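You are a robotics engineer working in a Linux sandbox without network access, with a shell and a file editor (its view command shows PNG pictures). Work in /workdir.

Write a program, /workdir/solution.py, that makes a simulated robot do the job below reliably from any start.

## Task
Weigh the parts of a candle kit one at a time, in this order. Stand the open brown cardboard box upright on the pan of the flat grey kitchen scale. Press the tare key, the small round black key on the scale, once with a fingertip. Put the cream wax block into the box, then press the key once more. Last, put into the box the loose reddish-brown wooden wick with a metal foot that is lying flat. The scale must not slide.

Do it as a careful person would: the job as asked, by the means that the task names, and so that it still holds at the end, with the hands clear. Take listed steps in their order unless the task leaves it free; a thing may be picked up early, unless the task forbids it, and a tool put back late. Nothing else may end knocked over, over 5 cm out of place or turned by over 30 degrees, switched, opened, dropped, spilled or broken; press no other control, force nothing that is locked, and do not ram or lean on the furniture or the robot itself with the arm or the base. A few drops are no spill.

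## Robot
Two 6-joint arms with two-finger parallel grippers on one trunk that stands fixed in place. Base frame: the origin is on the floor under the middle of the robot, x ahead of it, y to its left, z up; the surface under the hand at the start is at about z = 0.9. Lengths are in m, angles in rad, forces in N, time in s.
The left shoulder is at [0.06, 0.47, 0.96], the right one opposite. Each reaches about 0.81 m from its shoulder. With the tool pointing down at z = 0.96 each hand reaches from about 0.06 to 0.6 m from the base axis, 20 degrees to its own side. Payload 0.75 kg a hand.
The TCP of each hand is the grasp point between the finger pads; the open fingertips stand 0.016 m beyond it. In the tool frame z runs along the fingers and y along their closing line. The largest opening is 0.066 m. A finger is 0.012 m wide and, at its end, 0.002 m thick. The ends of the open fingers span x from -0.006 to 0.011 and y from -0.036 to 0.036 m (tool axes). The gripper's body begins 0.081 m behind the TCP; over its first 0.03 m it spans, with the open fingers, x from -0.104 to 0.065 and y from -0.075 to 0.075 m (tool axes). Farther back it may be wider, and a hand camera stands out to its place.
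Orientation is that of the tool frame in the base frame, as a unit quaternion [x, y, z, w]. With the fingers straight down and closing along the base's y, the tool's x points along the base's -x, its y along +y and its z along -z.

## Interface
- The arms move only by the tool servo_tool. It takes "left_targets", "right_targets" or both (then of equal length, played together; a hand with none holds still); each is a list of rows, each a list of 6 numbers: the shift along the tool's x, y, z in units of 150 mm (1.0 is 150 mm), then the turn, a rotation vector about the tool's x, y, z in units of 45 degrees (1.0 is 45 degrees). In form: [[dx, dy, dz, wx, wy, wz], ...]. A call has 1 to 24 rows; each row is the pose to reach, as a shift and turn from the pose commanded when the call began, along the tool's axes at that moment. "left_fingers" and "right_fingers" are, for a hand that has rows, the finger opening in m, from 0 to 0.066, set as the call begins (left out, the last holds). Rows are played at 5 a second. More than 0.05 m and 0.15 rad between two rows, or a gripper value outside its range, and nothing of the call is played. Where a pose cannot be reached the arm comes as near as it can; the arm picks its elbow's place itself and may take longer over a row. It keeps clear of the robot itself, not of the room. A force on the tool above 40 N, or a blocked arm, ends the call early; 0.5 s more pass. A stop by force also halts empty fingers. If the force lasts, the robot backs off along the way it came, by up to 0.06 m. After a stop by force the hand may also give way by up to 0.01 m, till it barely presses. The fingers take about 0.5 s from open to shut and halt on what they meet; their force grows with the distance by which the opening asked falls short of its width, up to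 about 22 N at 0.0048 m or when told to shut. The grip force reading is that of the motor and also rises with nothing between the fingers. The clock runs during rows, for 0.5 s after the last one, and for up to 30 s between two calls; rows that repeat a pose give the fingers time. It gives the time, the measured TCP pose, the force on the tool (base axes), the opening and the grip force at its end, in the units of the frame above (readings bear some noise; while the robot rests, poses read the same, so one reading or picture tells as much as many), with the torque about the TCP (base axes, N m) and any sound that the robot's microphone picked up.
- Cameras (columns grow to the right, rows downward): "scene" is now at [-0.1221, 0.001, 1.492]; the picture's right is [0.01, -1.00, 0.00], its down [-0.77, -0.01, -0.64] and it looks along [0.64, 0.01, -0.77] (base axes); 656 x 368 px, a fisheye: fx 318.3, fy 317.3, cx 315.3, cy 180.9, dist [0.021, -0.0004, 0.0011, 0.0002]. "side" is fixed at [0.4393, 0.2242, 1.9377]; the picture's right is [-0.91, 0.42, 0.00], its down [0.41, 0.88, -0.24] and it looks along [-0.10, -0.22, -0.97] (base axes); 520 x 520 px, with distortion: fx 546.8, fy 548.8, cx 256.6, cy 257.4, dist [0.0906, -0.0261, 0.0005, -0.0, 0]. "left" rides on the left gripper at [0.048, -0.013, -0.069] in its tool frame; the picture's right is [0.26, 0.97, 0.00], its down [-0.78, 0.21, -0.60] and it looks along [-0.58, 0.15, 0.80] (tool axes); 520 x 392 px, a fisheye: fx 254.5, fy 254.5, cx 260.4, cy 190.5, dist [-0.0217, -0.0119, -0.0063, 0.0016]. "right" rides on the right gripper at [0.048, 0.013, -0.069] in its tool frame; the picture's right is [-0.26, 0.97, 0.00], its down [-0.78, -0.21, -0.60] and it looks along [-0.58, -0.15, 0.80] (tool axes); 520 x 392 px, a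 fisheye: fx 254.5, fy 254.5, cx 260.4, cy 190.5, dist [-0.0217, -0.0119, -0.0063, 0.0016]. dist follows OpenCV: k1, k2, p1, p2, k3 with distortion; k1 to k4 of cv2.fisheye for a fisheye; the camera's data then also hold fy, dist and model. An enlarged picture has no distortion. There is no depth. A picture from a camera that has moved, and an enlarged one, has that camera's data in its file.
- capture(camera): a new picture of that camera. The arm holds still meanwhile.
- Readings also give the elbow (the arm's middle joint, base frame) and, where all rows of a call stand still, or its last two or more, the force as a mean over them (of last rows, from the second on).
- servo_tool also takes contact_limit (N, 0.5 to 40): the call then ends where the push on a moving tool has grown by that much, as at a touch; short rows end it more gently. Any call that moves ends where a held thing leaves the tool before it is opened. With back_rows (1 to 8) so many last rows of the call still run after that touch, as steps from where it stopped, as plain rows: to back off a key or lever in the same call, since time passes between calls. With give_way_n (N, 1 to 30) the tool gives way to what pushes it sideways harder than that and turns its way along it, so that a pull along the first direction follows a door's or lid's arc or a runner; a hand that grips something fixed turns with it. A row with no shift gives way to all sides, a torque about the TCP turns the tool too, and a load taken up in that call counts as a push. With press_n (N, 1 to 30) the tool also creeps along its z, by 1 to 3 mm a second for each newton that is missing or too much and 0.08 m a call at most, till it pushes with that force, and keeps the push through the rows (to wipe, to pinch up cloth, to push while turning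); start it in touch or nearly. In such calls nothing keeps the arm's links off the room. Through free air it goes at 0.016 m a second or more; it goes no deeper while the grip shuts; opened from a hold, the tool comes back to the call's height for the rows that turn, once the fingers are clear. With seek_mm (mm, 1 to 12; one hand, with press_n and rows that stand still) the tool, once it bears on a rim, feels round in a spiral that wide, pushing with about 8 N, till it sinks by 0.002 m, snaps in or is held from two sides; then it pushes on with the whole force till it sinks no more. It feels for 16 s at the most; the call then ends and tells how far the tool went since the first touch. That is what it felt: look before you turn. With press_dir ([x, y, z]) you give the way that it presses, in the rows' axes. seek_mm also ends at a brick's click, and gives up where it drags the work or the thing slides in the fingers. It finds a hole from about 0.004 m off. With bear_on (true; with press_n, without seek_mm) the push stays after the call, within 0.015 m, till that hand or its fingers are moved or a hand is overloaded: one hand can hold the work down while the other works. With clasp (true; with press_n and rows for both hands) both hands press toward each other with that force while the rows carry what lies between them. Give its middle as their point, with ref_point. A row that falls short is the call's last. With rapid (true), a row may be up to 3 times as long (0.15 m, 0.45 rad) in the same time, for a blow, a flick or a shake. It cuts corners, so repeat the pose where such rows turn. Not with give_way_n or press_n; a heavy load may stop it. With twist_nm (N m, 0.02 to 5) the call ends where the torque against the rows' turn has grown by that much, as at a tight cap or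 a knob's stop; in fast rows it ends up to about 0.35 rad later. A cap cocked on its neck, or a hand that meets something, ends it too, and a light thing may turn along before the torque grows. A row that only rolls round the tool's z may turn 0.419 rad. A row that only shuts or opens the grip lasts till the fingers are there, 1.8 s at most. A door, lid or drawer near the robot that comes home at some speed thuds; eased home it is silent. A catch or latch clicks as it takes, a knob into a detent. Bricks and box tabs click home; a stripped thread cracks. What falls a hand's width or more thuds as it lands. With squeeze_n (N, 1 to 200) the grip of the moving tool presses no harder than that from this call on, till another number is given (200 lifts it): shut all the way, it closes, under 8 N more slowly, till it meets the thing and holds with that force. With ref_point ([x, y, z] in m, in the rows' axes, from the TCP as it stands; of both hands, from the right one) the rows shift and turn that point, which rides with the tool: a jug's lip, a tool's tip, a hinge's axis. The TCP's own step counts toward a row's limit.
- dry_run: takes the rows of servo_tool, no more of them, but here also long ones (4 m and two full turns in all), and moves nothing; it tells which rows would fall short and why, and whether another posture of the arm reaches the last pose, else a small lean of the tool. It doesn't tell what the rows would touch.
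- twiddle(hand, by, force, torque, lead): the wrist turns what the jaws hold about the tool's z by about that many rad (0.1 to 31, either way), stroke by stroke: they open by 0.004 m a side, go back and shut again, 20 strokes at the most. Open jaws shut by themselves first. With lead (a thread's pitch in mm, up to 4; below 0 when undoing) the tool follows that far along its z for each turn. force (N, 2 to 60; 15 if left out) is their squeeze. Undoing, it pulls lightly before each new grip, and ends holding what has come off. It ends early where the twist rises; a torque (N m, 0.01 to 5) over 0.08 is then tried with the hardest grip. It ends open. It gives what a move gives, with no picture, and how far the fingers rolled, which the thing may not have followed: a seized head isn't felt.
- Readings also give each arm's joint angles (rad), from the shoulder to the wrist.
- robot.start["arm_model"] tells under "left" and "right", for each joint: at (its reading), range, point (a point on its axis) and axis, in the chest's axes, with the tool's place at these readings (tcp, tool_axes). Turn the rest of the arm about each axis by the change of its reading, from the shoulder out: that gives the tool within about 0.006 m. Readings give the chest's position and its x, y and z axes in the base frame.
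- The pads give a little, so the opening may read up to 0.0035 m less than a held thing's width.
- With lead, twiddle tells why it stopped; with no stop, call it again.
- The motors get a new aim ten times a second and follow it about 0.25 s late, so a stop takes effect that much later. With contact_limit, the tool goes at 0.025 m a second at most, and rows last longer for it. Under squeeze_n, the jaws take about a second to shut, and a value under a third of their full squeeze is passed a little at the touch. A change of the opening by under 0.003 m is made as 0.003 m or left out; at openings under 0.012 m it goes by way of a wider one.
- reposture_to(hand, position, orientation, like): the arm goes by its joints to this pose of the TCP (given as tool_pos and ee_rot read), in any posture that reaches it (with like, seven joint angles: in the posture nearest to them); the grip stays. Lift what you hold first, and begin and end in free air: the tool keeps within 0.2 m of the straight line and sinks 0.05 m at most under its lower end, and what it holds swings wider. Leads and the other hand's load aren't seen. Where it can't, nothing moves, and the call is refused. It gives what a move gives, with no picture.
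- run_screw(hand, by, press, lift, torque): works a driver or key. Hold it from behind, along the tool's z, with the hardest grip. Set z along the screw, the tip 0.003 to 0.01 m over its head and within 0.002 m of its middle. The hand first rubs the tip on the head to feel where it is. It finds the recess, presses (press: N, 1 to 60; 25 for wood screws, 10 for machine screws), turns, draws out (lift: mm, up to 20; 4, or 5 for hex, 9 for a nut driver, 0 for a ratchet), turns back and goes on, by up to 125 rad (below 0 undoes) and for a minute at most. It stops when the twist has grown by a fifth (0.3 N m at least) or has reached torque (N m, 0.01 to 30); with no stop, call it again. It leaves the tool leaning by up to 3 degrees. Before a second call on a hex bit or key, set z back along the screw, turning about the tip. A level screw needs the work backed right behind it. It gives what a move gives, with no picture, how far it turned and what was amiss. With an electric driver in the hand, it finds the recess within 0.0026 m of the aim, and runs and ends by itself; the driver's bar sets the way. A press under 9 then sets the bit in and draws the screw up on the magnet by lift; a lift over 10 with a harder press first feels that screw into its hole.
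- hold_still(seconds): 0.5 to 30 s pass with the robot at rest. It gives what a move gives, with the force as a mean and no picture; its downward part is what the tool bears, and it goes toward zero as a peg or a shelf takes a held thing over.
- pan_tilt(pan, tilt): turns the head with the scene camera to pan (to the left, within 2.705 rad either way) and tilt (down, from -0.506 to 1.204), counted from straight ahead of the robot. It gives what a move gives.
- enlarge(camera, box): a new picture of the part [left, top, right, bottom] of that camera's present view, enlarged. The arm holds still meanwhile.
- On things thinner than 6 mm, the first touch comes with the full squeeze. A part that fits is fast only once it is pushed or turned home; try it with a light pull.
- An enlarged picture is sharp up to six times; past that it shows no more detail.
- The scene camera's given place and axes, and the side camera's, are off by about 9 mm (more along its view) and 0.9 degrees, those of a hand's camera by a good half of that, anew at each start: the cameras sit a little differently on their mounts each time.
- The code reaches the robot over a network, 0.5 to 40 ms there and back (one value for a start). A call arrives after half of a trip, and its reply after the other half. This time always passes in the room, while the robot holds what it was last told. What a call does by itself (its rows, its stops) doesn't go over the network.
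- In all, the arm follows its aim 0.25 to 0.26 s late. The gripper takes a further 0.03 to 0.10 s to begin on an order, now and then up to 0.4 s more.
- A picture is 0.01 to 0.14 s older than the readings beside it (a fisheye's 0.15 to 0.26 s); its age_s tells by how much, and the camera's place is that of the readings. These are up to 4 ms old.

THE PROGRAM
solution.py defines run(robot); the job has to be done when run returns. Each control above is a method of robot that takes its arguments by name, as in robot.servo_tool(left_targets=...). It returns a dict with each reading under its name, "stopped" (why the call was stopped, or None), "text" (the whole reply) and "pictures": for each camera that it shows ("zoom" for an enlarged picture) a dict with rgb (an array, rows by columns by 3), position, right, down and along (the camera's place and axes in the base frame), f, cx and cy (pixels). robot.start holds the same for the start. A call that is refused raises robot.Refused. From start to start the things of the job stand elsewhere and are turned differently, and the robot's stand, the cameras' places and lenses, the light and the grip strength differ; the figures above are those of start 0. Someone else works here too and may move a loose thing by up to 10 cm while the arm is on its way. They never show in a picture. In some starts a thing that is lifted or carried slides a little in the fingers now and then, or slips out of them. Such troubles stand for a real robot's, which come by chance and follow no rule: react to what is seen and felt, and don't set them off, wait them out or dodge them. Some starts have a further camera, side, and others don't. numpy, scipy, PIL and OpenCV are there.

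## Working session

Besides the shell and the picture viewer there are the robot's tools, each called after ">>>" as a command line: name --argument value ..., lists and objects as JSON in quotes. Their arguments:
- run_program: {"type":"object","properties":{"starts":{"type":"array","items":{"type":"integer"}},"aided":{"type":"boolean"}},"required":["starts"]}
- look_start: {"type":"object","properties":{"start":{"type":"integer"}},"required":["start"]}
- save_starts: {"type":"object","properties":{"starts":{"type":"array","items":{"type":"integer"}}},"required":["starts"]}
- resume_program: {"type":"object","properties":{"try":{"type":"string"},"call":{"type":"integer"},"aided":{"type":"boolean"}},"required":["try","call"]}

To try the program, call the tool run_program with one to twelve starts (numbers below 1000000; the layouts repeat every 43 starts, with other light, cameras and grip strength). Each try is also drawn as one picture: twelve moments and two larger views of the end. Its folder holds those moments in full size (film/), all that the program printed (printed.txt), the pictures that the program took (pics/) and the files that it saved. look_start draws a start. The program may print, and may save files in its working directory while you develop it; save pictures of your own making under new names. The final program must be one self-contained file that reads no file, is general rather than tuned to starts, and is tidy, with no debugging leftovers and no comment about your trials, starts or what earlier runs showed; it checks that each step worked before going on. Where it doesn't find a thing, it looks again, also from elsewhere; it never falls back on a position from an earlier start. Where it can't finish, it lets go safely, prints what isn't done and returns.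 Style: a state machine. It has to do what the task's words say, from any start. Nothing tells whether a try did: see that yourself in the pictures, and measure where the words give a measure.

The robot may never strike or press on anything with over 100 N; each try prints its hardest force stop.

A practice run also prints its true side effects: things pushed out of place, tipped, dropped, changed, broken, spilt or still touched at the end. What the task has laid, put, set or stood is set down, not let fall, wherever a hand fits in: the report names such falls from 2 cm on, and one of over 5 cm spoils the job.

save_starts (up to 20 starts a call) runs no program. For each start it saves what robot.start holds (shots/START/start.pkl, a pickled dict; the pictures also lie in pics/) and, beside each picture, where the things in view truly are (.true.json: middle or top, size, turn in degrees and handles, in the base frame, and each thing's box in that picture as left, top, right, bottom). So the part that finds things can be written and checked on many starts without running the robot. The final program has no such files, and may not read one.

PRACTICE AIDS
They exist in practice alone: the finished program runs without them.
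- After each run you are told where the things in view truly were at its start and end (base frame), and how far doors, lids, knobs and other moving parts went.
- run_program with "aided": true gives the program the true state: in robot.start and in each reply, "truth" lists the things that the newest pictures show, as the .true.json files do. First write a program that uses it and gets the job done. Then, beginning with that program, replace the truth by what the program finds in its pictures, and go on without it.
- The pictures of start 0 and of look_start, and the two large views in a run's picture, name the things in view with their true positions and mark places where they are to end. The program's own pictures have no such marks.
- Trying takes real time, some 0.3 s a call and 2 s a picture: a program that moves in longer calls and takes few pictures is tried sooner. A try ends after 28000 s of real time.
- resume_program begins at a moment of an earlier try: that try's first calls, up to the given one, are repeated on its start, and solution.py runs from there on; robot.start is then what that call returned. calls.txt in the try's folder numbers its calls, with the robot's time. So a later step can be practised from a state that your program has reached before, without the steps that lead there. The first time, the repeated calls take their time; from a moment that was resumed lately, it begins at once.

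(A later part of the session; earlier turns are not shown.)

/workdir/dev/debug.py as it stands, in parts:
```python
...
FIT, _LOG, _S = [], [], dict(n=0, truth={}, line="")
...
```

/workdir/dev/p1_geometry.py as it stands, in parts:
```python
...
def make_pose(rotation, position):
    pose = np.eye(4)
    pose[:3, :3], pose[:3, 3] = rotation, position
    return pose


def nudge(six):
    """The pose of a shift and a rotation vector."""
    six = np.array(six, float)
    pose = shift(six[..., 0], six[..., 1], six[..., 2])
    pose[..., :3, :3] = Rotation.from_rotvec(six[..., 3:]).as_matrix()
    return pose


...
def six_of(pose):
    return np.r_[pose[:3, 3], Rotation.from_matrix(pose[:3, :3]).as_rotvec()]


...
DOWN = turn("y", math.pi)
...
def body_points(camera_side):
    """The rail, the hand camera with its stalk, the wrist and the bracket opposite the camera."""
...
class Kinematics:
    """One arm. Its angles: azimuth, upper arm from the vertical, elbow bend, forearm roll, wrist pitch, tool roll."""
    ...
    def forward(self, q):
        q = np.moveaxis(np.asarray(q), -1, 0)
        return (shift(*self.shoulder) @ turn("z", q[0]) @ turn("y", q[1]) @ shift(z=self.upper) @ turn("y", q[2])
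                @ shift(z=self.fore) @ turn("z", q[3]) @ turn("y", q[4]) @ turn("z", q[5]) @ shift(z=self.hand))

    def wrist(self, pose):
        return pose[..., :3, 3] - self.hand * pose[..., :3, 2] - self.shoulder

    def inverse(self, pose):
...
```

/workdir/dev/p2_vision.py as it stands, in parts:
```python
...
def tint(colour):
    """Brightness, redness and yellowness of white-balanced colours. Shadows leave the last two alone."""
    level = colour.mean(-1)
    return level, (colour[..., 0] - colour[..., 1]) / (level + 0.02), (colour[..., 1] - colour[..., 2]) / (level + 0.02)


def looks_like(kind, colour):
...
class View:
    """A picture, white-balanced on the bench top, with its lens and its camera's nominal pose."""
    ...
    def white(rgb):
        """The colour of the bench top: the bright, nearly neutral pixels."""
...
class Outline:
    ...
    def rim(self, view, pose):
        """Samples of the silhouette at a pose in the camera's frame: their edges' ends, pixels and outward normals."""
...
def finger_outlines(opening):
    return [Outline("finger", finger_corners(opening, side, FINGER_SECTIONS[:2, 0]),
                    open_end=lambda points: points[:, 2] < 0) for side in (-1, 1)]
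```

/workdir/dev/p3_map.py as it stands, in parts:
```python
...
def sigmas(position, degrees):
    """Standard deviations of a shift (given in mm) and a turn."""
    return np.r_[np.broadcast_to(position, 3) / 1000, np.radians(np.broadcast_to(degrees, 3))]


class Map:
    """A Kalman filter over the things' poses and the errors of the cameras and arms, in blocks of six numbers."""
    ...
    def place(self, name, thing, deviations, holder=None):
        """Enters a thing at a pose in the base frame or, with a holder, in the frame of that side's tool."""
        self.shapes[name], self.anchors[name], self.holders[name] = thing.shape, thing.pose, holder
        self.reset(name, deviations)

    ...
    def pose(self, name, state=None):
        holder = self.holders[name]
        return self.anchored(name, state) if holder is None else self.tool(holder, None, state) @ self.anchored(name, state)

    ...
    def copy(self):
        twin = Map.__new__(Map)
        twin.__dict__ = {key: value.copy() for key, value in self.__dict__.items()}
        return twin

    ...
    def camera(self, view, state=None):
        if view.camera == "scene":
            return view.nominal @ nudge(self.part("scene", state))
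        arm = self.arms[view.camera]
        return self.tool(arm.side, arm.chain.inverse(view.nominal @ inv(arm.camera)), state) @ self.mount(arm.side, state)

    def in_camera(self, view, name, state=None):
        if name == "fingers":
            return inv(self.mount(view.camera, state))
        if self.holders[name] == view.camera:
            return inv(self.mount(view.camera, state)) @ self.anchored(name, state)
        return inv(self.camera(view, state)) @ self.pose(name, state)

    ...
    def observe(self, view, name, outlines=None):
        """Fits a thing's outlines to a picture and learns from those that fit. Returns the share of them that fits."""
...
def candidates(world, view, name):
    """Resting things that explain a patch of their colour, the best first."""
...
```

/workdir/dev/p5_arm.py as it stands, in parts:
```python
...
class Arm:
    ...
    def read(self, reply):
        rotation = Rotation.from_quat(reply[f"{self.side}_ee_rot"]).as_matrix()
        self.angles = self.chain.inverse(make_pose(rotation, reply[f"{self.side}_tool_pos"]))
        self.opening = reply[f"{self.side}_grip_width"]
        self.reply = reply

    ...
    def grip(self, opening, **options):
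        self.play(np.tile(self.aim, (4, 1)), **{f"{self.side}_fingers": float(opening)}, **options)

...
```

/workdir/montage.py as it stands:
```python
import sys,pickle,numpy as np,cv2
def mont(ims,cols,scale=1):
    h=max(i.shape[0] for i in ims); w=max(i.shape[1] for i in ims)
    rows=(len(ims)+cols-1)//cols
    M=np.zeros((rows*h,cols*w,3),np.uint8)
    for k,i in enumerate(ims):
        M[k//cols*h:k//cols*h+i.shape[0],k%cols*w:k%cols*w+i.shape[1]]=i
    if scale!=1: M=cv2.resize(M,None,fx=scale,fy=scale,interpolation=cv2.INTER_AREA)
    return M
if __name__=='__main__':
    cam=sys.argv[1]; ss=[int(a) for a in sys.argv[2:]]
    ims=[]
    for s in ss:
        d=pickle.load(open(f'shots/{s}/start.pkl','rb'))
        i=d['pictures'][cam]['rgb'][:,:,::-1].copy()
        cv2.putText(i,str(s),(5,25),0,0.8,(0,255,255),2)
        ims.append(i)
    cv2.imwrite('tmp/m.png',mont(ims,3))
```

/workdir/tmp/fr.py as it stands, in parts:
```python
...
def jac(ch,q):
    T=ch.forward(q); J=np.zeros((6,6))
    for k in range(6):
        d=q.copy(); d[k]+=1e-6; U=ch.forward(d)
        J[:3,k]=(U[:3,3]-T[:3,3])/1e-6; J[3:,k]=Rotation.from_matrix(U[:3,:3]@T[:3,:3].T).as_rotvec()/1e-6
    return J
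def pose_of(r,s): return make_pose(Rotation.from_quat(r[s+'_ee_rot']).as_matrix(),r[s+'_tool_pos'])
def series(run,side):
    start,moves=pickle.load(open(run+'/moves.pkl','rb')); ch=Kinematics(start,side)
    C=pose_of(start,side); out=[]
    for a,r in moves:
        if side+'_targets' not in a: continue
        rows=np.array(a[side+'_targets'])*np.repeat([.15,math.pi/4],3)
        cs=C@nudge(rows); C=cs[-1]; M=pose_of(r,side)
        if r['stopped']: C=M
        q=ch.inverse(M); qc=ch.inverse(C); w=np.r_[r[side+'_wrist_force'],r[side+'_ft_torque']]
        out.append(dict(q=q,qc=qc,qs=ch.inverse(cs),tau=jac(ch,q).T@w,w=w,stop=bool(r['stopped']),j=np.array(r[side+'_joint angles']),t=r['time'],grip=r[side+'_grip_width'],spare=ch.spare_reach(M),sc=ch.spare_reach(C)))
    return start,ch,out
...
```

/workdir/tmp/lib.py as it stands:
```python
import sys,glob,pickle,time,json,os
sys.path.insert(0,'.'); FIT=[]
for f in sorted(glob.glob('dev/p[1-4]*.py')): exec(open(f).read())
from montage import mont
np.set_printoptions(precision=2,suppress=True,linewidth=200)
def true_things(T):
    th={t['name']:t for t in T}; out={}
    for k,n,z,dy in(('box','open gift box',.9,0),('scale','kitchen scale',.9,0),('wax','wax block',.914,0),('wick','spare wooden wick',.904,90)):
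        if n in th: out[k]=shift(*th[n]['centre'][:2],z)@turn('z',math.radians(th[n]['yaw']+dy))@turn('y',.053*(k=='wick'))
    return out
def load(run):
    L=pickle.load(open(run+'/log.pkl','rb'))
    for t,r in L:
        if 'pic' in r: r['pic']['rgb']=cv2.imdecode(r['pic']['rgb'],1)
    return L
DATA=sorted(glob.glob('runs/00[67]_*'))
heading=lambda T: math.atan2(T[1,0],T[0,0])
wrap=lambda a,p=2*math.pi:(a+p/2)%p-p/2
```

```bash
cd /workdir; cat > tmp/fr3.py <<'EOF'
__name__='x'
exec(open('tmp/fr.py').read())
def wjac(ch,q):
    J=np.zeros((3,3)); w=ch.wrist(ch.forward(q))
    for k in range(3):
        d=q.copy(); d[k]+=1e-6; J[:,k]=(ch.wrist(ch.forward(d))-w)/1e-6
    return J
for run in sorted(glob.glob('runs/014_*')):
  for side in ('left','right'):
    start,ch,o=series(run,side)
    n=next((i for i,e in enumerate(o) if e['stop']),len(o)); o=o[:n]
    if n<20: continue
    print(run,side,n)
    Q=np.array([e['q'] for e in o]); C=ch.forward(np.array([e['qc'] for e in o]))
    TW=np.array([wjac(ch,e['q']).T@e['w'][:3] for e in o]); TT=np.array([e['tau'] for e in o])
    from scipy.optimize import least_squares
    C0=pose_of(start,side)
    for label,T in(('wrist',TW),('tcp',TT[:,:3])):
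        def res(x):
            qc=ch.inverse(C0@nudge(x[:6])@inv(C0)@C); lag=(Q-qc)[:,:3]
            r=Rotation.from_matrix(ch.forward(Q)[:,:3,:3]).inv()*Rotation.from_matrix(ch.forward(qc)[:,:3,:3])
            pred=T*x[6:9]+np.c_[0*Q[:,0],x[9]+x[10]*np.sin(Q[:,1]),x[11]+x[12]*np.sin(Q[:,1]+Q[:,2])]
            return np.r_[((lag-pred)*1000).ravel(), .2*1000*(Q-qc)[:,3:].ravel()]
        f=least_squares(res,np.zeros(13),loss='soft_l1',f_scale=3); r=res(f.x)[:3*n].reshape(-1,3)
        print(' ',label,(f.x*1000).round(1),'rms',r.std(0).round(1),'tau range',np.abs(T).max(0))
EOF
python3 tmp/fr3.py
```

```text
runs/014_start109 left 44
  wrist [ 1.   1.4 -6.6 12.  -9.  -1.   2.3  5.6  1.5  8.4 17.3 16.8 -9.7] rms [ 2.   6.6 13.8] tau range [1.24 3.16 2.67]
  tcp [  1.    1.5  -6.7  11.6  -8.3  -0.3   0.2   2.6   0.6  11.5  17.   30.9 -23.6] rms [ 2.1  9.1 14.1] tau range [3.44 5.23 5.41]
runs/014_start86 left 21
  wrist [  2.6   3.   -7.3  11.1 -11.4  -1.2  -0.3   4.4   0.4  15.   19.3  37.9 -36.7] rms [1.4 4.2 5.6] tau range [0.49 2.52 2.67]
  tcp [  2.7   3.1  -7.3  10.8 -10.8  -1.4   0.4   1.9  -0.4  16.9  20.2  42.7 -41.8] rms [1.4 4.2 5.3] tau range [2.05 4.36 5.27]
runs/014_start86 right 61
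  wrist [  2.2  -2.7  -8.7 -19.9 -10.    2.9   1.5   3.9   2.2  13.8  16.8 -49.   53.2] rms [1.4 4.2 6.1] tau range [1.03 5.75 5.32]
  tcp [  2.2  -2.9  -8.6 -19.4  -9.8   2.3   0.3   1.1   0.8  14.9  16.9 -38.9  42.4] rms [1.5 6.7 6.7] tau range [2.23 8.75 8.69]
runs/014_start89 right 100
  wrist [  2.2  -2.1  -6.6 -15.4 -13.1   1.2   1.3   3.7   1.9  11.   18.6 -36.   41.5] rms [2.2 5.1 8.4] tau range [0.94 6.26 4.85]
  tcp [  2.1  -2.1  -6.6 -15.5 -12.1   0.7   0.3   0.8   0.5  12.4  18.6 -36.6  42.8] rms [2.2 7.5 8.7] tau range [3.09 9.64 8.37]
runs/014_start94 left 21
  wrist [  1.3   1.9  -4.2  11.7  -6.   -0.6   0.3   1.8   3.6   8.3  22.4  43.7 -43. ] rms [1.4 4.  7.2] tau range [0.56 2.19 2.1 ]
  tcp [  1.2   1.9  -4.2  11.8  -6.   -0.7   0.   -0.5   1.1   9.2  23.5  18.2 -15.3] rms [1.4 4.3 7.5] tau range [3.43 4.4  6.7 ]
runs/014_start94 right 86
  wrist [  2.2  -3.   -8.6 -18.2  -9.2   0.3   1.5   5.    2.2  11.8  19.6  24.3 -22.5] rms [1.7 5.  7.4] tau range [1.1  3.96 3.03]
  tcp [  2.1  -3.   -8.6 -19.1  -8.4  -0.6   0.2  -1.7   0.7  14.6  21.   10.4  -6.8] rms [1.7 6.6 7.6] tau range [2.82 4.12 7.24]
```

```bash
cd /workdir; cat > tmp/fr4.py <<'EOF'
__name__='x'
exec(open('tmp/fr.py').read())
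from scipy.optimize import least_squares
def data(run,side):
    start,moves=pickle.load(open(run+'/moves.pkl','rb')); ch=Kinematics(start,side)
    C=pose_of(start,side); out=[]
    for a,r in moves:
        if side+'_targets' not in a: continue
        if r['stopped']: break
        rows=np.array(a[side+'_targets'])*np.repeat([.15,math.pi/4],3)
        cs=C@nudge(rows); C=cs[-1]; M=pose_of(r,side)
        out.append((cs,M,ch.inverse(M),len(rows),r[side+'_grip_width'],side+'_fingers' in a))
    return pose_of(start,side),ch,out
def moments(ch,q):
    # horizontal lever of the hand about each joint axis
    T=ch.forward(q); J=jac(ch,q); P=T[:3,3]-0.1*T[:3,2]
    return -(J[2]+np.cross(J[3:].T,P-T[:3,3])[:,2])
def miss(ch,q,M):
    T=ch.forward(q); return np.r_[M[:3,3]-T[:3,3],Rotation.from_matrix(M[:3,:3]@T[:3,:3].T).as_rotvec()]
for run in sorted(glob.glob('runs/014_*')):
  for side in ('left','right'):
    C0,ch,o=data(run,side)
    if len(o)<30: continue
    L=np.array([moments(ch,e[2]) for e in o])
    def predict(x):
        X=C0@nudge(x[:6])@inv(C0); q=ch.inverse(C0); R=[]
        for (cs,M,qm,n,w,g),l in zip(o,L):
            c=ch.inverse(X@cs); sag=x[6:12]*l; F=np.abs(x[12:18])+np.r_[0,x[18],x[19],0,0,0]*np.abs(l)
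            for r in c: q=np.clip(q,r+sag-F,r+sag+F)
            R.append(miss(ch,q,M)); q=q+0.0*(qm-q)
        return np.array(R)
    prior=np.r_[0,0,-.005,0,0,0, 0,.04,.02,.02,.02,0, .003,.01,.007,.003,.004,.003,.02,0]
    sd=np.r_[[.005]*3,[.01]*3,[.03]*6,[.005]*6,.02,.02]
    f=least_squares(lambda x:np.r_[(predict(x)*[1,1,1,.2,.2,.2]).ravel()*1000,(x-prior)/sd],prior,loss='soft_l1',f_scale=1.5,diff_step=None,x_scale=sd,max_nfev=25)
    R=predict(f.x)*1000; x=f.x*1000
    print(run,side,len(o)); print('  X',x[:6].round(1),'nice',(six_of(inv(C0)@make_pose(DOWN[:3,:3],C0[:3,3]))*1000)[3:].round(1),'sag',x[6:12].round(0),'F',np.abs(x[12:18]).round(1),x[18:].round(0)); print('  mad',np.median(np.abs(R),0).round(1),'p90',np.percentile(np.abs(R),90,axis=0).round(1))
EOF
time python3 tmp/fr4.py
```

```text
runs/014_start109 left 44
  X [  2.1   2.   -6.5  11.5 -12.    1. ] nice [ 6. -4. -0.] sag [ 0. 53. 13. 35. 32. -0.] F [2.4 7.9 5.2 2.1 3.2 2.2] [28. -3.]
  mad [0.7 0.5 1.2 1.8 3.1 2.1] p90 [1.2 1.7 4.3 5.5 9.1 4.4]
runs/014_start86 right 61
  X [  1.8  -2.8  -7.1 -14.2  -7.8   0.3] nice [-10.  -6.   2.] sag [-0. 46. 13. 60. 26. -0.] F [2.2 4.5 8.6 1.1 3.6 2.8] [28. -4.]
  mad [0.4 0.4 0.9 1.7 2.2 1.6] p90 [1.  0.9 3.  3.5 4.6 3.7]
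runs/014_start89 right 100
  X [  2.3  -2.4  -7.3 -15.9 -10.4   0.3] nice [-8. -6.  2.] sag [  0.  52.  19. 108.  34.   0.] F [ 2.4  4.9 10.9  1.1  2.   2.2] [ 31. -24.]
  mad [0.6 0.5 1.3 1.6 2.7 1.7] p90 [1.4 1.2 4.  4.5 7.3 4. ]
runs/014_start94 right 86
  X [  1.6  -3.3  -8.1 -18.8 -10.2  -0.8] nice [-8. -4.  0.] sag [-0. 46. 25. 69. 30. -0.] F [ 2.1  6.4 14.8  2.1  1.   2.6] [ 24. -29.]
  mad [0.5 0.4 1.6 2.5 2.3 1.5] p90 [1.  1.2 4.2 5.2 5.9 4.1]
real	0m35.944s
user	0m39.078s
sys	0m0.080s
```

```bash
cd /workdir; ls runs/014_start109/pics | grep png | sed -n 25,70p | tr '\n' ' '; cat m.py; cat tmp/pt.sh; ls tmp
```

```text
054_left.png 057_left.png 063_zoom.png 064_left.png 067_left.png 073_zoom.png 074_left.png 077_left.png 080_left.png 081_left.png 082_zoom.png 090_left.png 093_left.png 094_zoom.png 099_zoom.png 103_zoom.png 104_right.png 107_zoom.png 108_zoom.png 112_zoom.png 113_right.png 117_zoom.png 118_right.png 119_zoom.png 120_zoom.png 122_zoom.png 123_zoom.png 127_zoom.png 128_right.png 132_zoom.png 133_right.png 134_zoom.png 135_zoom.png 137_zoom.png 138_right.png 139_zoom.png 140_zoom.png import sys,cv2
from montage import mont
cols=int(sys.argv[1]); sc=float(sys.argv[2])
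ims=[]
for f in sys.argv[3:]:
    i=cv2.imread(f); cv2.putText(i,f.split('/')[-1][:-4],(5,20),0,0.6,(0,200,255),2); ims.append(i)
cv2.imwrite('tmp/m.png',mont(ims,cols,sc))
#!/bin/bash
# tmp/pt.sh what starts...  (two processes)
w=$1; shift; a=(); b=(); i=0; for s in "$@"; do if ((i++ % 2)); then a+=($s); else b+=($s); fi; done
python3 tmp/plan_test.py $w ${a[@]} > tmp/wa.txt & python3 tmp/plan_test.py $w ${b[@]} > tmp/wb.txt; wait
cat tmp/wa.txt tmp/wb.txt | python3 -c "
import sys,re
t=sys.stdin.read().replace('\n      onward',' ONW'); print('\n'.join(sorted(t.strip().split('\n'),key=lambda l:int(l.split()[0]))))"
a.py
b.py
c.py
d.py
e.py
err.pkl
f.py
fr.py
fr2.py
fr3.py
fr4.py
g.py
grid.py
h.py
i.py
j.py
k.py
l.py
lay.py
lib.py
m.png
m1.png
m2.png
m_005_start2.png
m_005_start36.png
m_005_start6.png
o1.txt
o2.txt
plan_test.py
pt.sh
sub.py
t1.py
wa.txt
wb.txt
```

```bash
cd /workdir; P=runs/014_start109/pics; python3 m.py 2 1.0 $P/104_right.png $P/113_right.png $P/128_right.png $P/133_right.png
```

```text
(no output)
```

View /workdir/tmp/m.png

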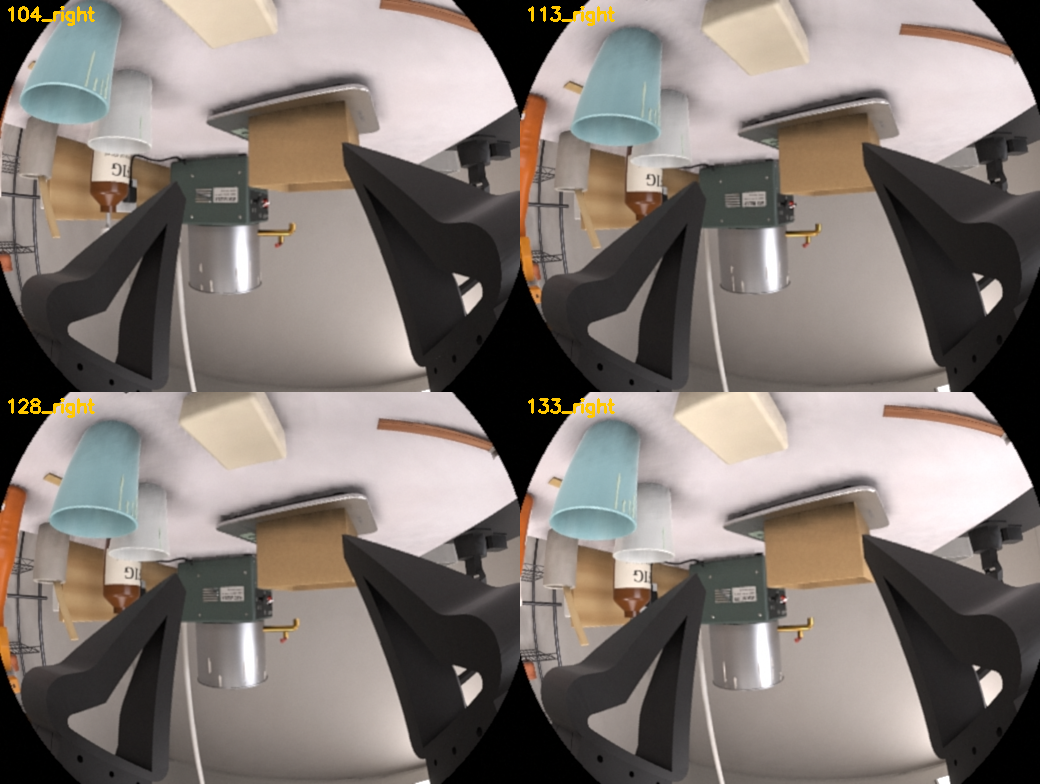

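```bash
cd /workdir; cat > tmp/col.py <<'EOF'
exec(open('tmp/lib.py').read())
def pic(f):
    d=json.load(open(f[:-4]+'.json')); d['rgb']=cv2.imread(f)[...,::-1]; return d
if __name__=='__main__':
    ims=[]
    for f in sys.argv[2:]:
        d=pic(f); v=View(d,'right'); m=looks_like(sys.argv[1],v.colour); im=(np.clip(v.colour,0,1.2)*210).astype(np.uint8)[...,::-1].copy(); im[m]=(0.5*im[m]+[0,127,0]).astype(np.uint8); ims.append(im)
        print(f,v.white(d['rgb'].astype(np.float32)))
    cv2.imwrite('tmp/m.png',mont(ims,2,1.0))
EOF
P=runs/014_start109/pics; cat $P/104_right.json; python3 tmp/col.py wax $P/104_right.png $P/113_right.png $P/128_right.png $P/133_right.png; python3 - <<'EOF'
__name__='x'
exec(open('tmp/col.py').read())
v=View(pic('runs/014_start109/pics/113_right.png'),'right')
for p in [(200,15),(215,20),(235,30),(250,50),(265,20),(275,30),(240,10),(300,40),(180,40),(230,80)]: print(p,np.round(tint(v.colour[p[1],p[0]]),2))
EOF
```

```text
{"position": [0.6099, -0.2732, 1.0447], "right": [-0.9618, 0.2728, 0.0251], "down": [0.0529, 0.0948, 0.9941], "along": [0.2688, 0.9574, -0.1057], "f": 254.5, "cx": 260.4, "cy": 190.5, "fy": 254.5, "dist": [-0.0217, -0.0119, -0.0063, 0.0016], "model": "fisheye", "age_s": 0.176}runs/014_start109/pics/104_right.png [216. 203. 202.]
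runs/014_start109/pics/113_right.png [212. 199. 198.]
runs/014_start109/pics/128_right.png [212. 199. 197.]
runs/014_start109/pics/133_right.png [232. 218. 215.]
(200, 15) [0.69 0.03 0.12]
(215, 20) [1.01 0.02 0.11]
(235, 30) [0.97 0.03 0.11]
(250, 50) [0.91 0.03 0.12]
(265, 20) [1.08 0.02 0.1 ]
(275, 30) [0.98 0.01 0.08]
(240, 10) [0.96 0.02 0.11]
(300, 40) [ 0.96 -0.   -0.01]
(180, 40) [ 0.91 -0.   -0.  ]
(230, 80) [ 1.06 -0.   -0.01]
```

View /workdir/tmp/m.png

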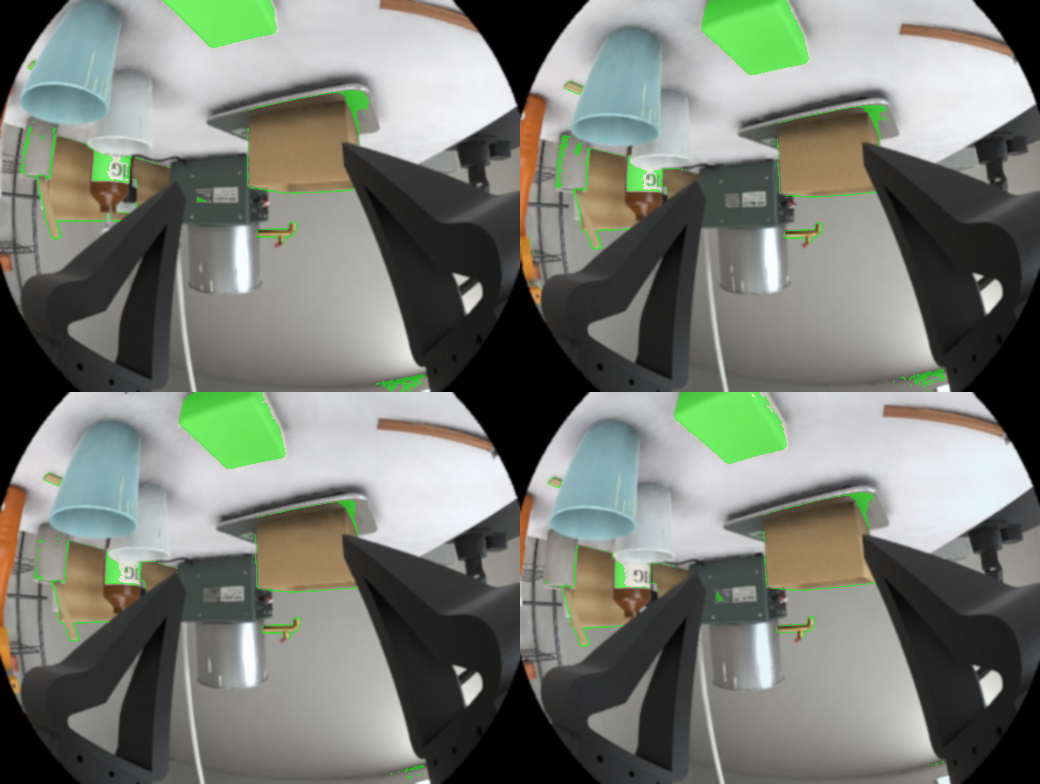

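```bash
cd /workdir; cat > tmp/rp.py <<'EOF'
__name__='x'
exec(open('tmp/col.py').read())
class FakeArm:
    def __init__(s,start,side):
        s.side=side; s.chain=Kinematics(start,side); s.opening=0.066
        s.angles=s.chain.inverse(make_pose(Rotation.from_quat(start[side+'_ee_rot']).as_matrix(),start[side+'_tool_pos']))
        p=pickle.load(open('shots/0/start.pkl','rb')); T=make_pose(Rotation.from_quat(p[side+'_ee_rot']).as_matrix(),p[side+'_tool_pos'])
        s.camera=inv(T)@View(p['pictures'][side],side).nominal; s.body=body_points(np.sign(s.camera[1,3]))
def draw(w,v,names,im=None,col=(0,0,255)):
    if im is None: im=(np.clip(v.colour,0,1.2)*210).astype(np.uint8)[...,::-1].copy()
    for n in names:
        for o in (finger_outlines(w.arms[v.camera].opening) if n=='fingers' else w.shapes[n].outlines):
            for p in o.rim(v,w.in_camera(v,n))[2]:
                if np.abs(p).max()<2000: cv2.circle(im,tuple(int(round(x)) for x in p),1,col,-1)
    return im
EOF
cat > tmp/a.py <<'EOF'
exec(open('tmp/rp.py').read())
R='runs/014_start109'; start,moves=pickle.load(open(R+'/moves.pkl','rb'))
arms={s:FakeArm(start,s) for s in('left','right')}; w=Map(arms)
print(sorted(os.listdir(R+'/pics'))[:24:2])
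def V(n,c): return View(pic(f'{R}/pics/{n}.png'),c)
b=V('099_zoom','scene')
for f in sorted(glob.glob(R+'/pics/*_zoom.png'))[:1]: b0=View(pic(f),'scene')
for n in('scale','box','wax','wick'):
    v=V('107_zoom','scene')
    t=candidates(w,v,n)
    if t: w.place(n,t[0],sigmas([5,5,.3],[.3,.3,4])); print(n,w.observe(v,n),w.pose(n)[:3,3])
ims=[]
for f in('113_right','133_right'):
    u=w.copy(); v=V(f,'right'); arms['right'].angles=arms['right'].chain.inverse(v.nominal@inv(arms['right'].camera))
    im=draw(u,v,list(u.anchors)+['fingers'],None,(255,0,0))
    for n in['fingers']+list(u.anchors):
        FIT[:]=[]; s=u.observe(v,n); print(f,n,round(s,2),FIT)
        if n=='box': ims.append(draw(u,v,list(u.anchors)+['fingers'],im))
cv2.imwrite('tmp/m.png',mont(ims,2,1.5))
EOF
python3 tmp/a.py
```

```text
['000_left.json', '000_right.json', '000_scene.json', '000_side.json', '005_scene.json', '006_zoom.json', '007_zoom.json', '008_zoom.json', '009_zoom.json', '010_zoom.json', '014_zoom.json', '015_left.json']
box 0.9242424242424242 [0.65 0.08 0.9 ]
wax 0.0 [ 0.66 -0.16  0.91]
wick 0.9166666666666666 [ 0.5  -0.14  0.9 ]
113_right fingers 0.78 [[(25, 31, 44), (45, 45, 45)], 4, 0.07]
113_right box 0.61 [[(50, 66, 82)], 15, 0.17]
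113_right wax 0.7 [[(45, 45, 64)], 26, 0.18]
113_right wick 0.69 [[(40, 49, 58)], 4, 0.31]
133_right fingers 0.77 [[(24, 28, 44), (45, 45, 45)], 5, 0.12]
133_right box 0.6 [[(52, 70, 86)], 16, 0.18]
133_right wax 0.0 [[(42, 45, 66)], 38, 0.18]
133_right wick 0.81 [[(51, 60, 63)], 4, 0.28]
```

View /workdir/tmp/m.png

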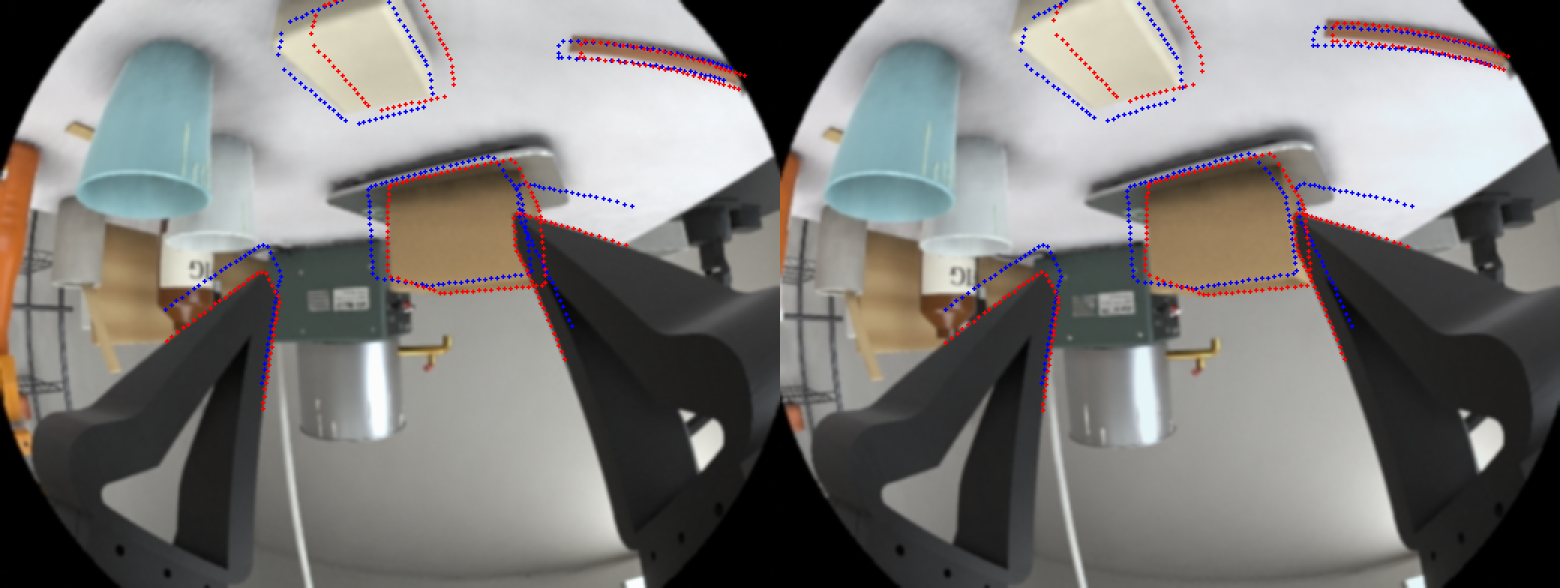

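```bash
cd /workdir; cat dev/x_drv.py | head -40; cat > tmp/fr5.py <<'EOF'
__name__='x'
exec(open('tmp/fr.py').read())
from scipy.optimize import least_squares
def data(run,side):
    start,moves=pickle.load(open(run+'/moves.pkl','rb')); ch=Kinematics(start,side)
    C=pose_of(start,side); out=[]
    for a,r in moves:
        if side+'_targets' not in a: continue
        rows=np.array(a[side+'_targets'])*np.repeat([.15,math.pi/4],3)
        cs=C@nudge(rows); C=cs[-1]; M=pose_of(r,side)
        if r['stopped']: C=M
        out.append(dict(c=ch.inverse(cs),M=M,q=ch.inverse(M),stop=bool(r['stopped']),w=r[side+'_grip_width'],grip=side+'_fingers' in a))
    return dict(name=run[-8:]+side,q0=ch.inverse(pose_of(start,side)),ch=ch,o=out,sg=1 if side=='left' else -1)
def levers(ch,q):
    T=ch.forward(q); J=jac(ch,q); P=T[:3,3]-0.1*T[:3,2]
    return -(J[2]+np.cross(J[3:].T,P-T[:3,3])[:,2])
def misses(ch,Q,M):
    T=ch.forward(Q); return np.c_[M[:,:3,3]-T[:,:3,3],Rotation.from_matrix(M[:,:3,:3]@T[:,:3,:3].transpose(0,2,1)).as_rotvec()]
D=[d for run in sorted(glob.glob(sys.argv[1])) for side in('left','right') for d in [data(run,side)] if len(d['o'])>10]
for d in D:
    d['L']=np.array([levers(d['ch'],e['q']) for e in d['o']]); d['M']=np.array([e['M'] for e in d['o']]); d['ok']=np.array([not e['stop'] for e in d['o']])
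def predict(x,d):
    q=d['q0']; Q=[]; S=np.array([d['sg'],1,1,d['sg'],1,d['sg']])
    for e,l in zip(d['o'],d['L']):
        sag=x[:6]*S+x[6:12]*l; F=np.abs(x[12:18])+np.r_[0,x[18],x[19],0,0,0]*np.abs(l)
        for r in e['c']: q=np.minimum(np.maximum(q,r+sag-F),r+sag+F)
        if e['stop']: q=e['q']
        Q.append(q)
    return misses(d['ch'],np.array(Q),d['M'])[d['ok']]
prior=np.r_[[0]*6, 0,.04,.02,.02,.02,0, .003,.006,.007,.003,.004,.003,.025,0]; sd=np.r_[[.01]*6,[.03]*6,[.003]*6,.02,.003]
f=least_squares(lambda x:np.r_[np.concatenate([(predict(x,d)*[1,1,1,.2,.2,.2]).ravel() for d in D])*1000,(x-prior)/sd],prior,loss='soft_l1',f_scale=1.5,x_scale=sd,max_nfev=20)
x=f.x*1000; print('const',x[:6].round(1),'sag',x[6:12].round(0),'F',np.abs(x[12:18]).round(1),x[18:].round(0))
for d in D:
    R=predict(f.x,d)*1000; print(d['name'],len(R),'mean',R.mean(0).round(1),'mad',np.median(np.abs(R),0).round(1),'p90',np.percentile(np.abs(R),90,axis=0).round(1))
for g in(0,.3,.5,.7,1):
    E=[]
    for d in D:
        R=predict(f.x,d)*1000; b=np.zeros(6); gr=np.array([e['grip'] for e in d['o']])[d['ok']]
        for r,h in zip(R,gr):
            if not h: E.append(r-b); b=b+g*(r-b)
    E=np.abs(E); print(g,np.median(E,0).round(1),np.percentile(E,90,axis=0).round(1),np.percentile(E,98,axis=0).round(1))
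EOF
time python3 tmp/fr5.py 'runs/014_*'
```

```text
import pickle
LOG=[]
class XArm:
    def __init__(s,robot,side):
        st=robot.start; s.robot=robot; s.side=side; s.chain=Kinematics(st,side); s.body=body_points(-1 if side=='left' else 1)
        p=st['pictures'][side]; T=s.read(st); s.camera=inv(T)@make_pose(np.column_stack([p['right'],p['down'],p['along']]),p['position'])
        s.q=s.chain.inverse(T); s.aim=s.q.copy()
        s.up=np.array([-2,-8,-5,-3,-3,-3])/1000; s.down=np.array([3.5,26,9,3,5,4])/1000
    def read(s,r): return make_pose(Rotation.from_quat(r[s.side+'_ee_rot']).as_matrix(),r[s.side+'_tool_pos'])
    def angles_for(s,T): return s.chain.inverse(T)
    def spare_reach(s,T): return s.chain.spare_reach(T)
    def forearm_clearance(s,T,box): return np.ones(T.shape[:-2])
    def sync(s,q):
        T=s.chain.forward(q)
        r=s.robot.reposture_to(hand=s.side,position=T[:3,3].tolist(),orientation=Rotation.from_matrix(T[:3,:3]).as_quat().tolist())
        s.aim=q.copy(); s.q=s.chain.inverse(s.read(r))
    def play(s,aims,fingers=None,**kw):
        while len(aims):
            part,aims=aims[:24],aims[24:]; base=inv(s.chain.forward(s.aim))
            rows=[(six_of(base@s.chain.forward(a))/np.r_[[.15]*3,[math.pi/4]*3]).tolist() for a in part]
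            a={s.side+'_targets':rows}
            if fingers is not None: a[s.side+'_fingers']=fingers
            s.r=s.robot.servo_tool(**a,**kw); s.aim=part[-1].copy(); s.q=s.chain.inverse(s.read(s.r))
            if s.r['stopped']: print('STOP',s.r['stopped'])
    def go(s,q,fingers=None):
        d=q-s.q; way=np.where(abs(d)>5e-4,np.sign(d),0); lag=np.where(way>0,s.up,np.where(way<0,s.down,s.q-s.aim)); end=q-lag; n=1
        while True:
            A=np.linspace(s.aim,end,n+1); P=s.chain.forward(A); D=inv(P[:-1])@P[1:]
            if norm(D[:,:3,3],axis=1).max()<.04 and Rotation.from_matrix(D[:,:3,:3]).magnitude().max()<.14: break
            n+=1
        s.play(list(A[1:])+[end]*2+[q-(s.up+s.down)/2],fingers)
        LOG.append(('move',dict(side=s.side,q=s.q.copy(),goal=q.copy(),d=d,lag=s.q-end,width=s.r[s.side+'_grip_width'])))
def keep(tag,r,**kw):
    p=dict(list(r['pictures'].values())[0]); p['rgb']=cv2.imencode('.png',p['rgb'])[1]
    LOG.append((tag,dict(pic=p,truth=r.get('truth'),**kw)))
def true_things(T):
    th={t['name']:t for t in T}
    g=lambda n,z,dy=0: shift(*th[n]['centre'][:2],z)@turn('z',math.radians(th[n]['yaw']+dy))
    return dict(box=g('open gift box',.9),scale=g('kitchen scale',.9),wax=g('wax block',.914),wick=g('spare wooden wick',.904,90)@turn('y',.053))
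const [ 1.2 -8.4  7.8 -5.6  1.6  1.1] sag [  0.  40. -19.  56.  29.  -0.] F [2.2 6.9 6.2 1.4 2.7 2.9] [25. -1.]
start109left 44 mean [ 0.3 -0.2 -0.4 -1.8  2.3 -1.7] mad [0.4 0.7 1.8 2.7 4.7 2.5] p90 [ 2.2  2.4  5.8  8.3 12.   5.6]
start109right 16 mean [ 0.3  0.6 -1.2 -5.6 -0.4  2.3] mad [0.8 1.8 1.5 6.3 2.2 4.4] p90 [ 1.4  2.6  4.2 10.9  6.3  5.8]
_start86left 21 mean [ 0.1  1.2 -0.4  1.5  0.   1.4] mad [0.4 0.8 1.6 4.5 3.3 1.8] p90 [1.  3.5 3.9 9.9 5.4 5.5]
_start86right 61 mean [ 0.2 -0.4  1.5  2.1 -0.8 -0.2] mad [0.4 0.5 1.4 1.6 2.2 1.5] p90 [1.  1.1 4.6 5.2 6.  4.2]
_start89right 100 mean [-0.  -0.  -0.3  3.1  1.1  0. ] mad [0.7 0.6 1.8 3.9 3.8 1.9] p90 [ 1.6  1.9  5.1 12.6  9.7  4.5]
_start94left 21 mean [-0.3  0.6 -0.6  1.4 -0.4 -0.4] mad [0.7 0.7 1.  3.5 2.9 2.3] p90 [1.4 2.4 3.  8.9 6.1 6.4]
_start94right 86 mean [ 0.3 -0.   0.1  5.4 -0.1  0.5] mad [0.5 0.7 3.5 4.4 5.  1.5] p90 [ 1.1  2.   6.1 15.   9.4  4.4]
0 [0.5 0.6 1.8 3.4 3.3 1.8] [ 1.4  2.1  5.4 12.2  9.2  5. ] [ 2.2  4.7  7.1 15.9 13.3  6.9]
0.3 [0.5 0.6 1.6 2.4 2.8 2. ] [1.4 2.1 4.6 8.4 7.8 5. ] [ 1.9  4.   8.  15.1 13.3  7.2]
0.5 [0.6 0.7 1.6 2.4 2.6 2. ] [1.4 2.4 4.7 7.7 7.8 5.2] [ 2.   3.8  8.7 15.1 13.4  6.8]
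0.7 [0.6 0.7 1.5 2.6 2.6 2.1] [1.5 2.4 5.  7.6 7.9 5.5] [ 2.2  4.3  8.9 15.9 14.2  7.4]
1 [0.6 0.7 1.5 2.7 2.9 2.2] [1.7 2.6 5.3 8.4 8.5 6.2] [ 2.8  4.7  8.9 15.9 13.7  8.2]
real	0m6.670s
user	0m7.712s
sys	0m0.068s
```

```bash
cd /workdir; cat >> tmp/fr5.py <<'EOF'
def ways_of(x,d):
    q=d['q0']; W=[]; w=np.zeros(6); S=np.array([d['sg'],1,1,d['sg'],1,d['sg']])
    for e,l in zip(d['o'],d['L']):
        sag=x[:6]*S+x[6:12]*l; F=np.abs(x[12:18])+np.r_[0,x[18],x[19],0,0,0]*np.abs(l)
        for r in e['c']:
            n=np.minimum(np.maximum(q,r+sag-F),r+sag+F); w=np.where(n!=q,np.sign(n-q),w); q=n
        W.append(w*F)
    return np.array(W)[d['ok']]
def report(label,E):
    E=np.abs(E); print(label,np.median(E,0).round(1)[:3],np.percentile(E,75,axis=0).round(1)[:3],np.percentile(E,90,axis=0).round(1)[:3],np.percentile(E,98,axis=0).round(1)[:3])
RS=[(predict(f.x,d),ways_of(f.x,d),np.array([e['grip'] for e in d['o']])[d['ok']],np.array([e['q'] for e in d['o']])[d['ok']],d) for d in D]
for g in(.5,.7,1):
    E=[]
    for R,W,gr,Q,d in RS:
        b={}
        for r,w,h in zip(R*1000,W,gr):
            k=w[1]>0
            if not h: E.append(r-b.get(k,0)); b[k]=b.get(k,0)+g*(r-b.get(k,0))
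    report(f'two {g}',E)
for qb,qf,rn in((5,.0,2),(5,.05,2),(10,.05,2),(10,.15,2),(3,.15,1.5),(10,.3,1)):
    E=[]
    for R,W,gr,Q,d in RS:
        x=np.zeros(12); P=np.diag([4e-3]*6+[.25]*6)**2; q0=d['q0']
        for r,w,h,q in zip(R,W,gr,Q):
            if h: continue
            J=jac(d['ch'],q); H=np.c_[J,-J*w]; P=P+np.diag([qb*1e-3]*6+[qf]*6)**2*min(norm(q-q0),1); q0=q
            e=r-H@x; E.append(e*1000); N=J@J.T*(rn*1e-3)**2+np.diag([1e-3]*3+[3e-3]*3)**2
            K=P@H.T@inv(H@P@H.T+N); x=x+K@e; P=P-K@H@P
        if qf==0: print(d['name'],x[6:].round(2),(x[:6]*1000).round(0))
    report(f'kf {qb} {qf} {rn}',E)
R,W,gr,Q,d=RS[-1]
for r,w,h,q in list(zip(R*1000,W,gr,Q))[:60]: print(q[:3].round(2),np.sign(w[:3]).astype(int),r[:3].round(1),'G'*int(h))
EOF
python3 tmp/fr5.py 'runs/014_*' | tail -n +14
```

```text
two 0.5 [0.5 0.7 1.7] [1.  1.3 3.1] [1.5 2.3 5. ] [2.1 4.1 8.3]
two 0.7 [0.6 0.7 1.6] [1.  1.3 3.1] [1.5 2.5 5.2] [2.3 4.1 8.2]
two 1 [0.6 0.8 1.6] [1.1 1.5 3.1] [1.7 2.7 5.4] [2.6 5.  8.9]
start109left [-0.02  0.13 -0.2   0.02  0.18 -0.08] [10.  2. -1. -6. -1.  4.]
start109right [-0.14 -0.03  0.1  -0.05  0.1  -0.01] [-6.  2.  2. -2. -3. -1.]
_start86left [-0.12  0.    0.05  0.05  0.07  0.01] [15.  2. -4. -6.  0.  6.]
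_start86right [-0.12 -0.03  0.13 -0.1   0.15 -0.08] [-22.  -1.   1.  12.  -1. -10.]
_start89right [-0.03  0.03 -0.35 -0.02 -0.1  -0.12] [-16.  -4.  -2.  10.   1.  -8.]
_start94left [-0.01  0.    0.06  0.   -0.01  0.  ] [13. -1. -0. -7. -1.  4.]
_start94right [-0.07 -0.01  0.    0.14  0.04 -0.14] [-22.   5.   2.  11.  -5. -13.]
kf 5 0.0 2 [0.6 0.7 1.5] [1.1 1.3 3. ] [1.5 2.3 4.8] [2.9 4.7 8.8]
kf 5 0.05 2 [0.6 0.7 1.5] [1.1 1.3 3.1] [1.5 2.3 4.9] [2.9 4.6 8.2]
kf 10 0.05 2 [0.6 0.7 1.5] [1.1 1.3 2.8] [1.6 2.3 5.1] [4.1 5.7 8.8]
kf 10 0.15 2 [0.6 0.7 1.7] [1.1 1.3 2.9] [1.6 2.4 4.9] [4.1 5.7 9. ]
kf 3 0.15 1.5 [0.6 0.7 1.7] [1.1 1.3 3. ] [1.5 2.4 4.8] [2.7 4.5 8.3]
kf 10 0.3 1 [0.6 0.8 1.6] [1.1 1.3 3.2] [1.7 2.4 5.1] [4.1 5.6 8.3]
[-0.14 -0.23  1.31] [-1 -1  1] [ 0.1 -4.1 -1. ] 
[0.8  0.77 0.43] [ 1  1 -1] [-0.1 -1.1  4.4] 
[0.8  0.77 0.43] [ 1  1 -1] [ 0.4 -0.6  1.4] G
[0.82 0.85 0.51] [1 1 1] [-0.8  0.5  6. ] 
[0.81 0.94 0.56] [-1  1  1] [ 1.6 -0.1 -1.3] 
[0.82 0.98 0.53] [ 1  1 -1] [ 1.6  0.3 -0.4] 
[0.82 0.96 0.61] [-1 -1  1] [ 0.7 -0.2  2.7] 
[0.82 0.96 0.62] [-1 -1  1] [ 0.4 -0.3  3.5] 
[0.82 0.96 0.62] [-1 -1  1] [0.9 0.2 5.5] 
[0.82 0.96 0.62] [-1 -1  1] [0.8 0.4 5.4] 
[0.82 0.96 0.63] [-1 -1  1] [0.8 0.4 7. ] 
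[0.82 0.97 0.54] [-1  1 -1] [0.9 0.  0. ] 
[0.82 0.93 0.54] [-1 -1 -1] [0.3 0.6 2.1] 
[0.82 0.85 0.52] [-1 -1 -1] [-1.  -0.1  0.3] 
[0.64 0.95 0.39] [-1  1 -1] [ 0.5  1.4 -7.1] 
[0.64 0.95 0.37] [-1  1 -1] [ 0.3  1.1 -2. ] G
[0.63 1.03 0.38] [-1  1  1] [-0.2  0.8  7. ] 
[0.64 1.03 0.4 ] [1 1 1] [0.5 0.8 6. ] 
[0.63 1.07 0.39] [-1  1  1] [0.3 1.9 5.1] 
[0.62 1.1  0.42] [-1  1 -1] [-0.4  1.3  2.3] 
[0.62 1.14 0.37] [-1  1 -1] [-0.4 -0.3 -3. ] 
[0.62 1.14 0.38] [-1  1 -1] [-0.6  0.4 -2.8] G
[0.64 1.03 0.42] [ 1 -1 -1] [ 0.2  0.8 -6.2] 
[-0.22  0.45  1.19] [-1 -1  1] [ 0.4 -1.1 -4.6] 
[-0.28  0.72  0.9 ] [ 1  1 -1] [-0.4  0.4 -5. ] 
[-0.28  0.76  0.89] [ 1  1 -1] [-0.8  0.7 -5.2] 
[-0.28  0.77  0.93] [-1  1  1] [-0.4  0.1 -6.6] 
[-0.28  0.77  0.96] [ 1 -1  1] [-0.2  1.  -6.9] 
[-0.28  0.77  0.99] [-1  1  1] [-0.2  1.  -5.2] 
[-0.28  0.78  1.02] [1 1 1] [-0.3  1.2 -6.1] 
[-0.28  0.78  1.03] [-1  1  1] [-0.5  2.3 -5.7] 
[-0.28  0.78  1.03] [-1  1  1] [-0.5  2.1 -5.4] G
[-0.28  0.77  0.87] [ 1 -1 -1] [ 0.5  0.2 -6.1] 
[-0.17 -0.23  1.31] [ 1 -1  1] [ 0.7 -4.9 -2.4] 
[-0.12  0.61  0.87] [-1  1 -1] [ 1.7 -1.8 -5. ] 
[-0.12  0.6   0.88] [-1  1 -1] [ 1.2 -1.9 -6.9] G
[-0.11  0.58  1.1 ] [ 1 -1  1] [ 1.  -0.8 -4. ] 
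[-0.12  0.58  1.11] [-1 -1  1] [ 0.3 -0.5 -4.5] 
[-0.1   0.59  1.17] [1 1 1] [ 0.3  1.4 -4.1] 
[-0.1   0.6   1.21] [1 1 1] [ 0.   1.3 -3.6] 
[-0.09  0.61  1.24] [1 1 1] [-0.   0.7 -4.7] 
[-0.09  0.61  1.24] [1 1 1] [-0.   0.8 -4.5] G
[-0.12  0.58  1.1 ] [-1 -1 -1] [ 0.2  0.  -5.9] 
[0.92 0.91 0.41] [-1  1  1] [-0.5  1.7 -3.5] 
[0.92 0.91 0.41] [-1  1  1] [-0.7  1.6 -3.5] 
[0.92 0.98 0.32] [ 1  1 -1] [0.5 0.6 0. ] 
[0.92 0.99 0.4 ] [-1  1  1] [-0.3 -0.8 -0.8] 
[0.9  1.04 0.38] [-1  1 -1] [-1.   0.6  2. ] 
[0.89 1.09 0.35] [-1  1 -1] [0.2 0.5 3.6] 
[0.89 1.13 0.35] [-1  1 -1] [0.4 1.4 3.1] 
[0.89 1.14 0.35] [-1  1 -1] [-0.7  0.9  5.4] 
[0.89 1.14 0.35] [-1  1 -1] [-0.6  0.8  5.6] G
[0.92 0.97 0.34] [ 1 -1 -1] [ 0.4 -0.5  2.7] 
[0.82 0.79 0.38] [-1 -1  1] [ 0.2 -2.4  5.6] 
[0.82 0.79 0.39] [-1 -1  1] [ 0.4 -2.5  5.5] G
[0.82 0.86 0.52] [1 1 1] [ 0.8 -0.4  0.4] 
[0.82 0.94 0.54] [-1  1  1] [0.4 0.4 1.7] 
[0.82 0.98 0.53] [ 1  1 -1] [0.6 1.3 3. ] 
[0.82 0.97 0.59] [-1 -1  1] [ 0.6 -0.   2.7] 
[0.82 0.97 0.6 ] [-1 -1  1] [ 0.5 -0.1  4.2] 
```

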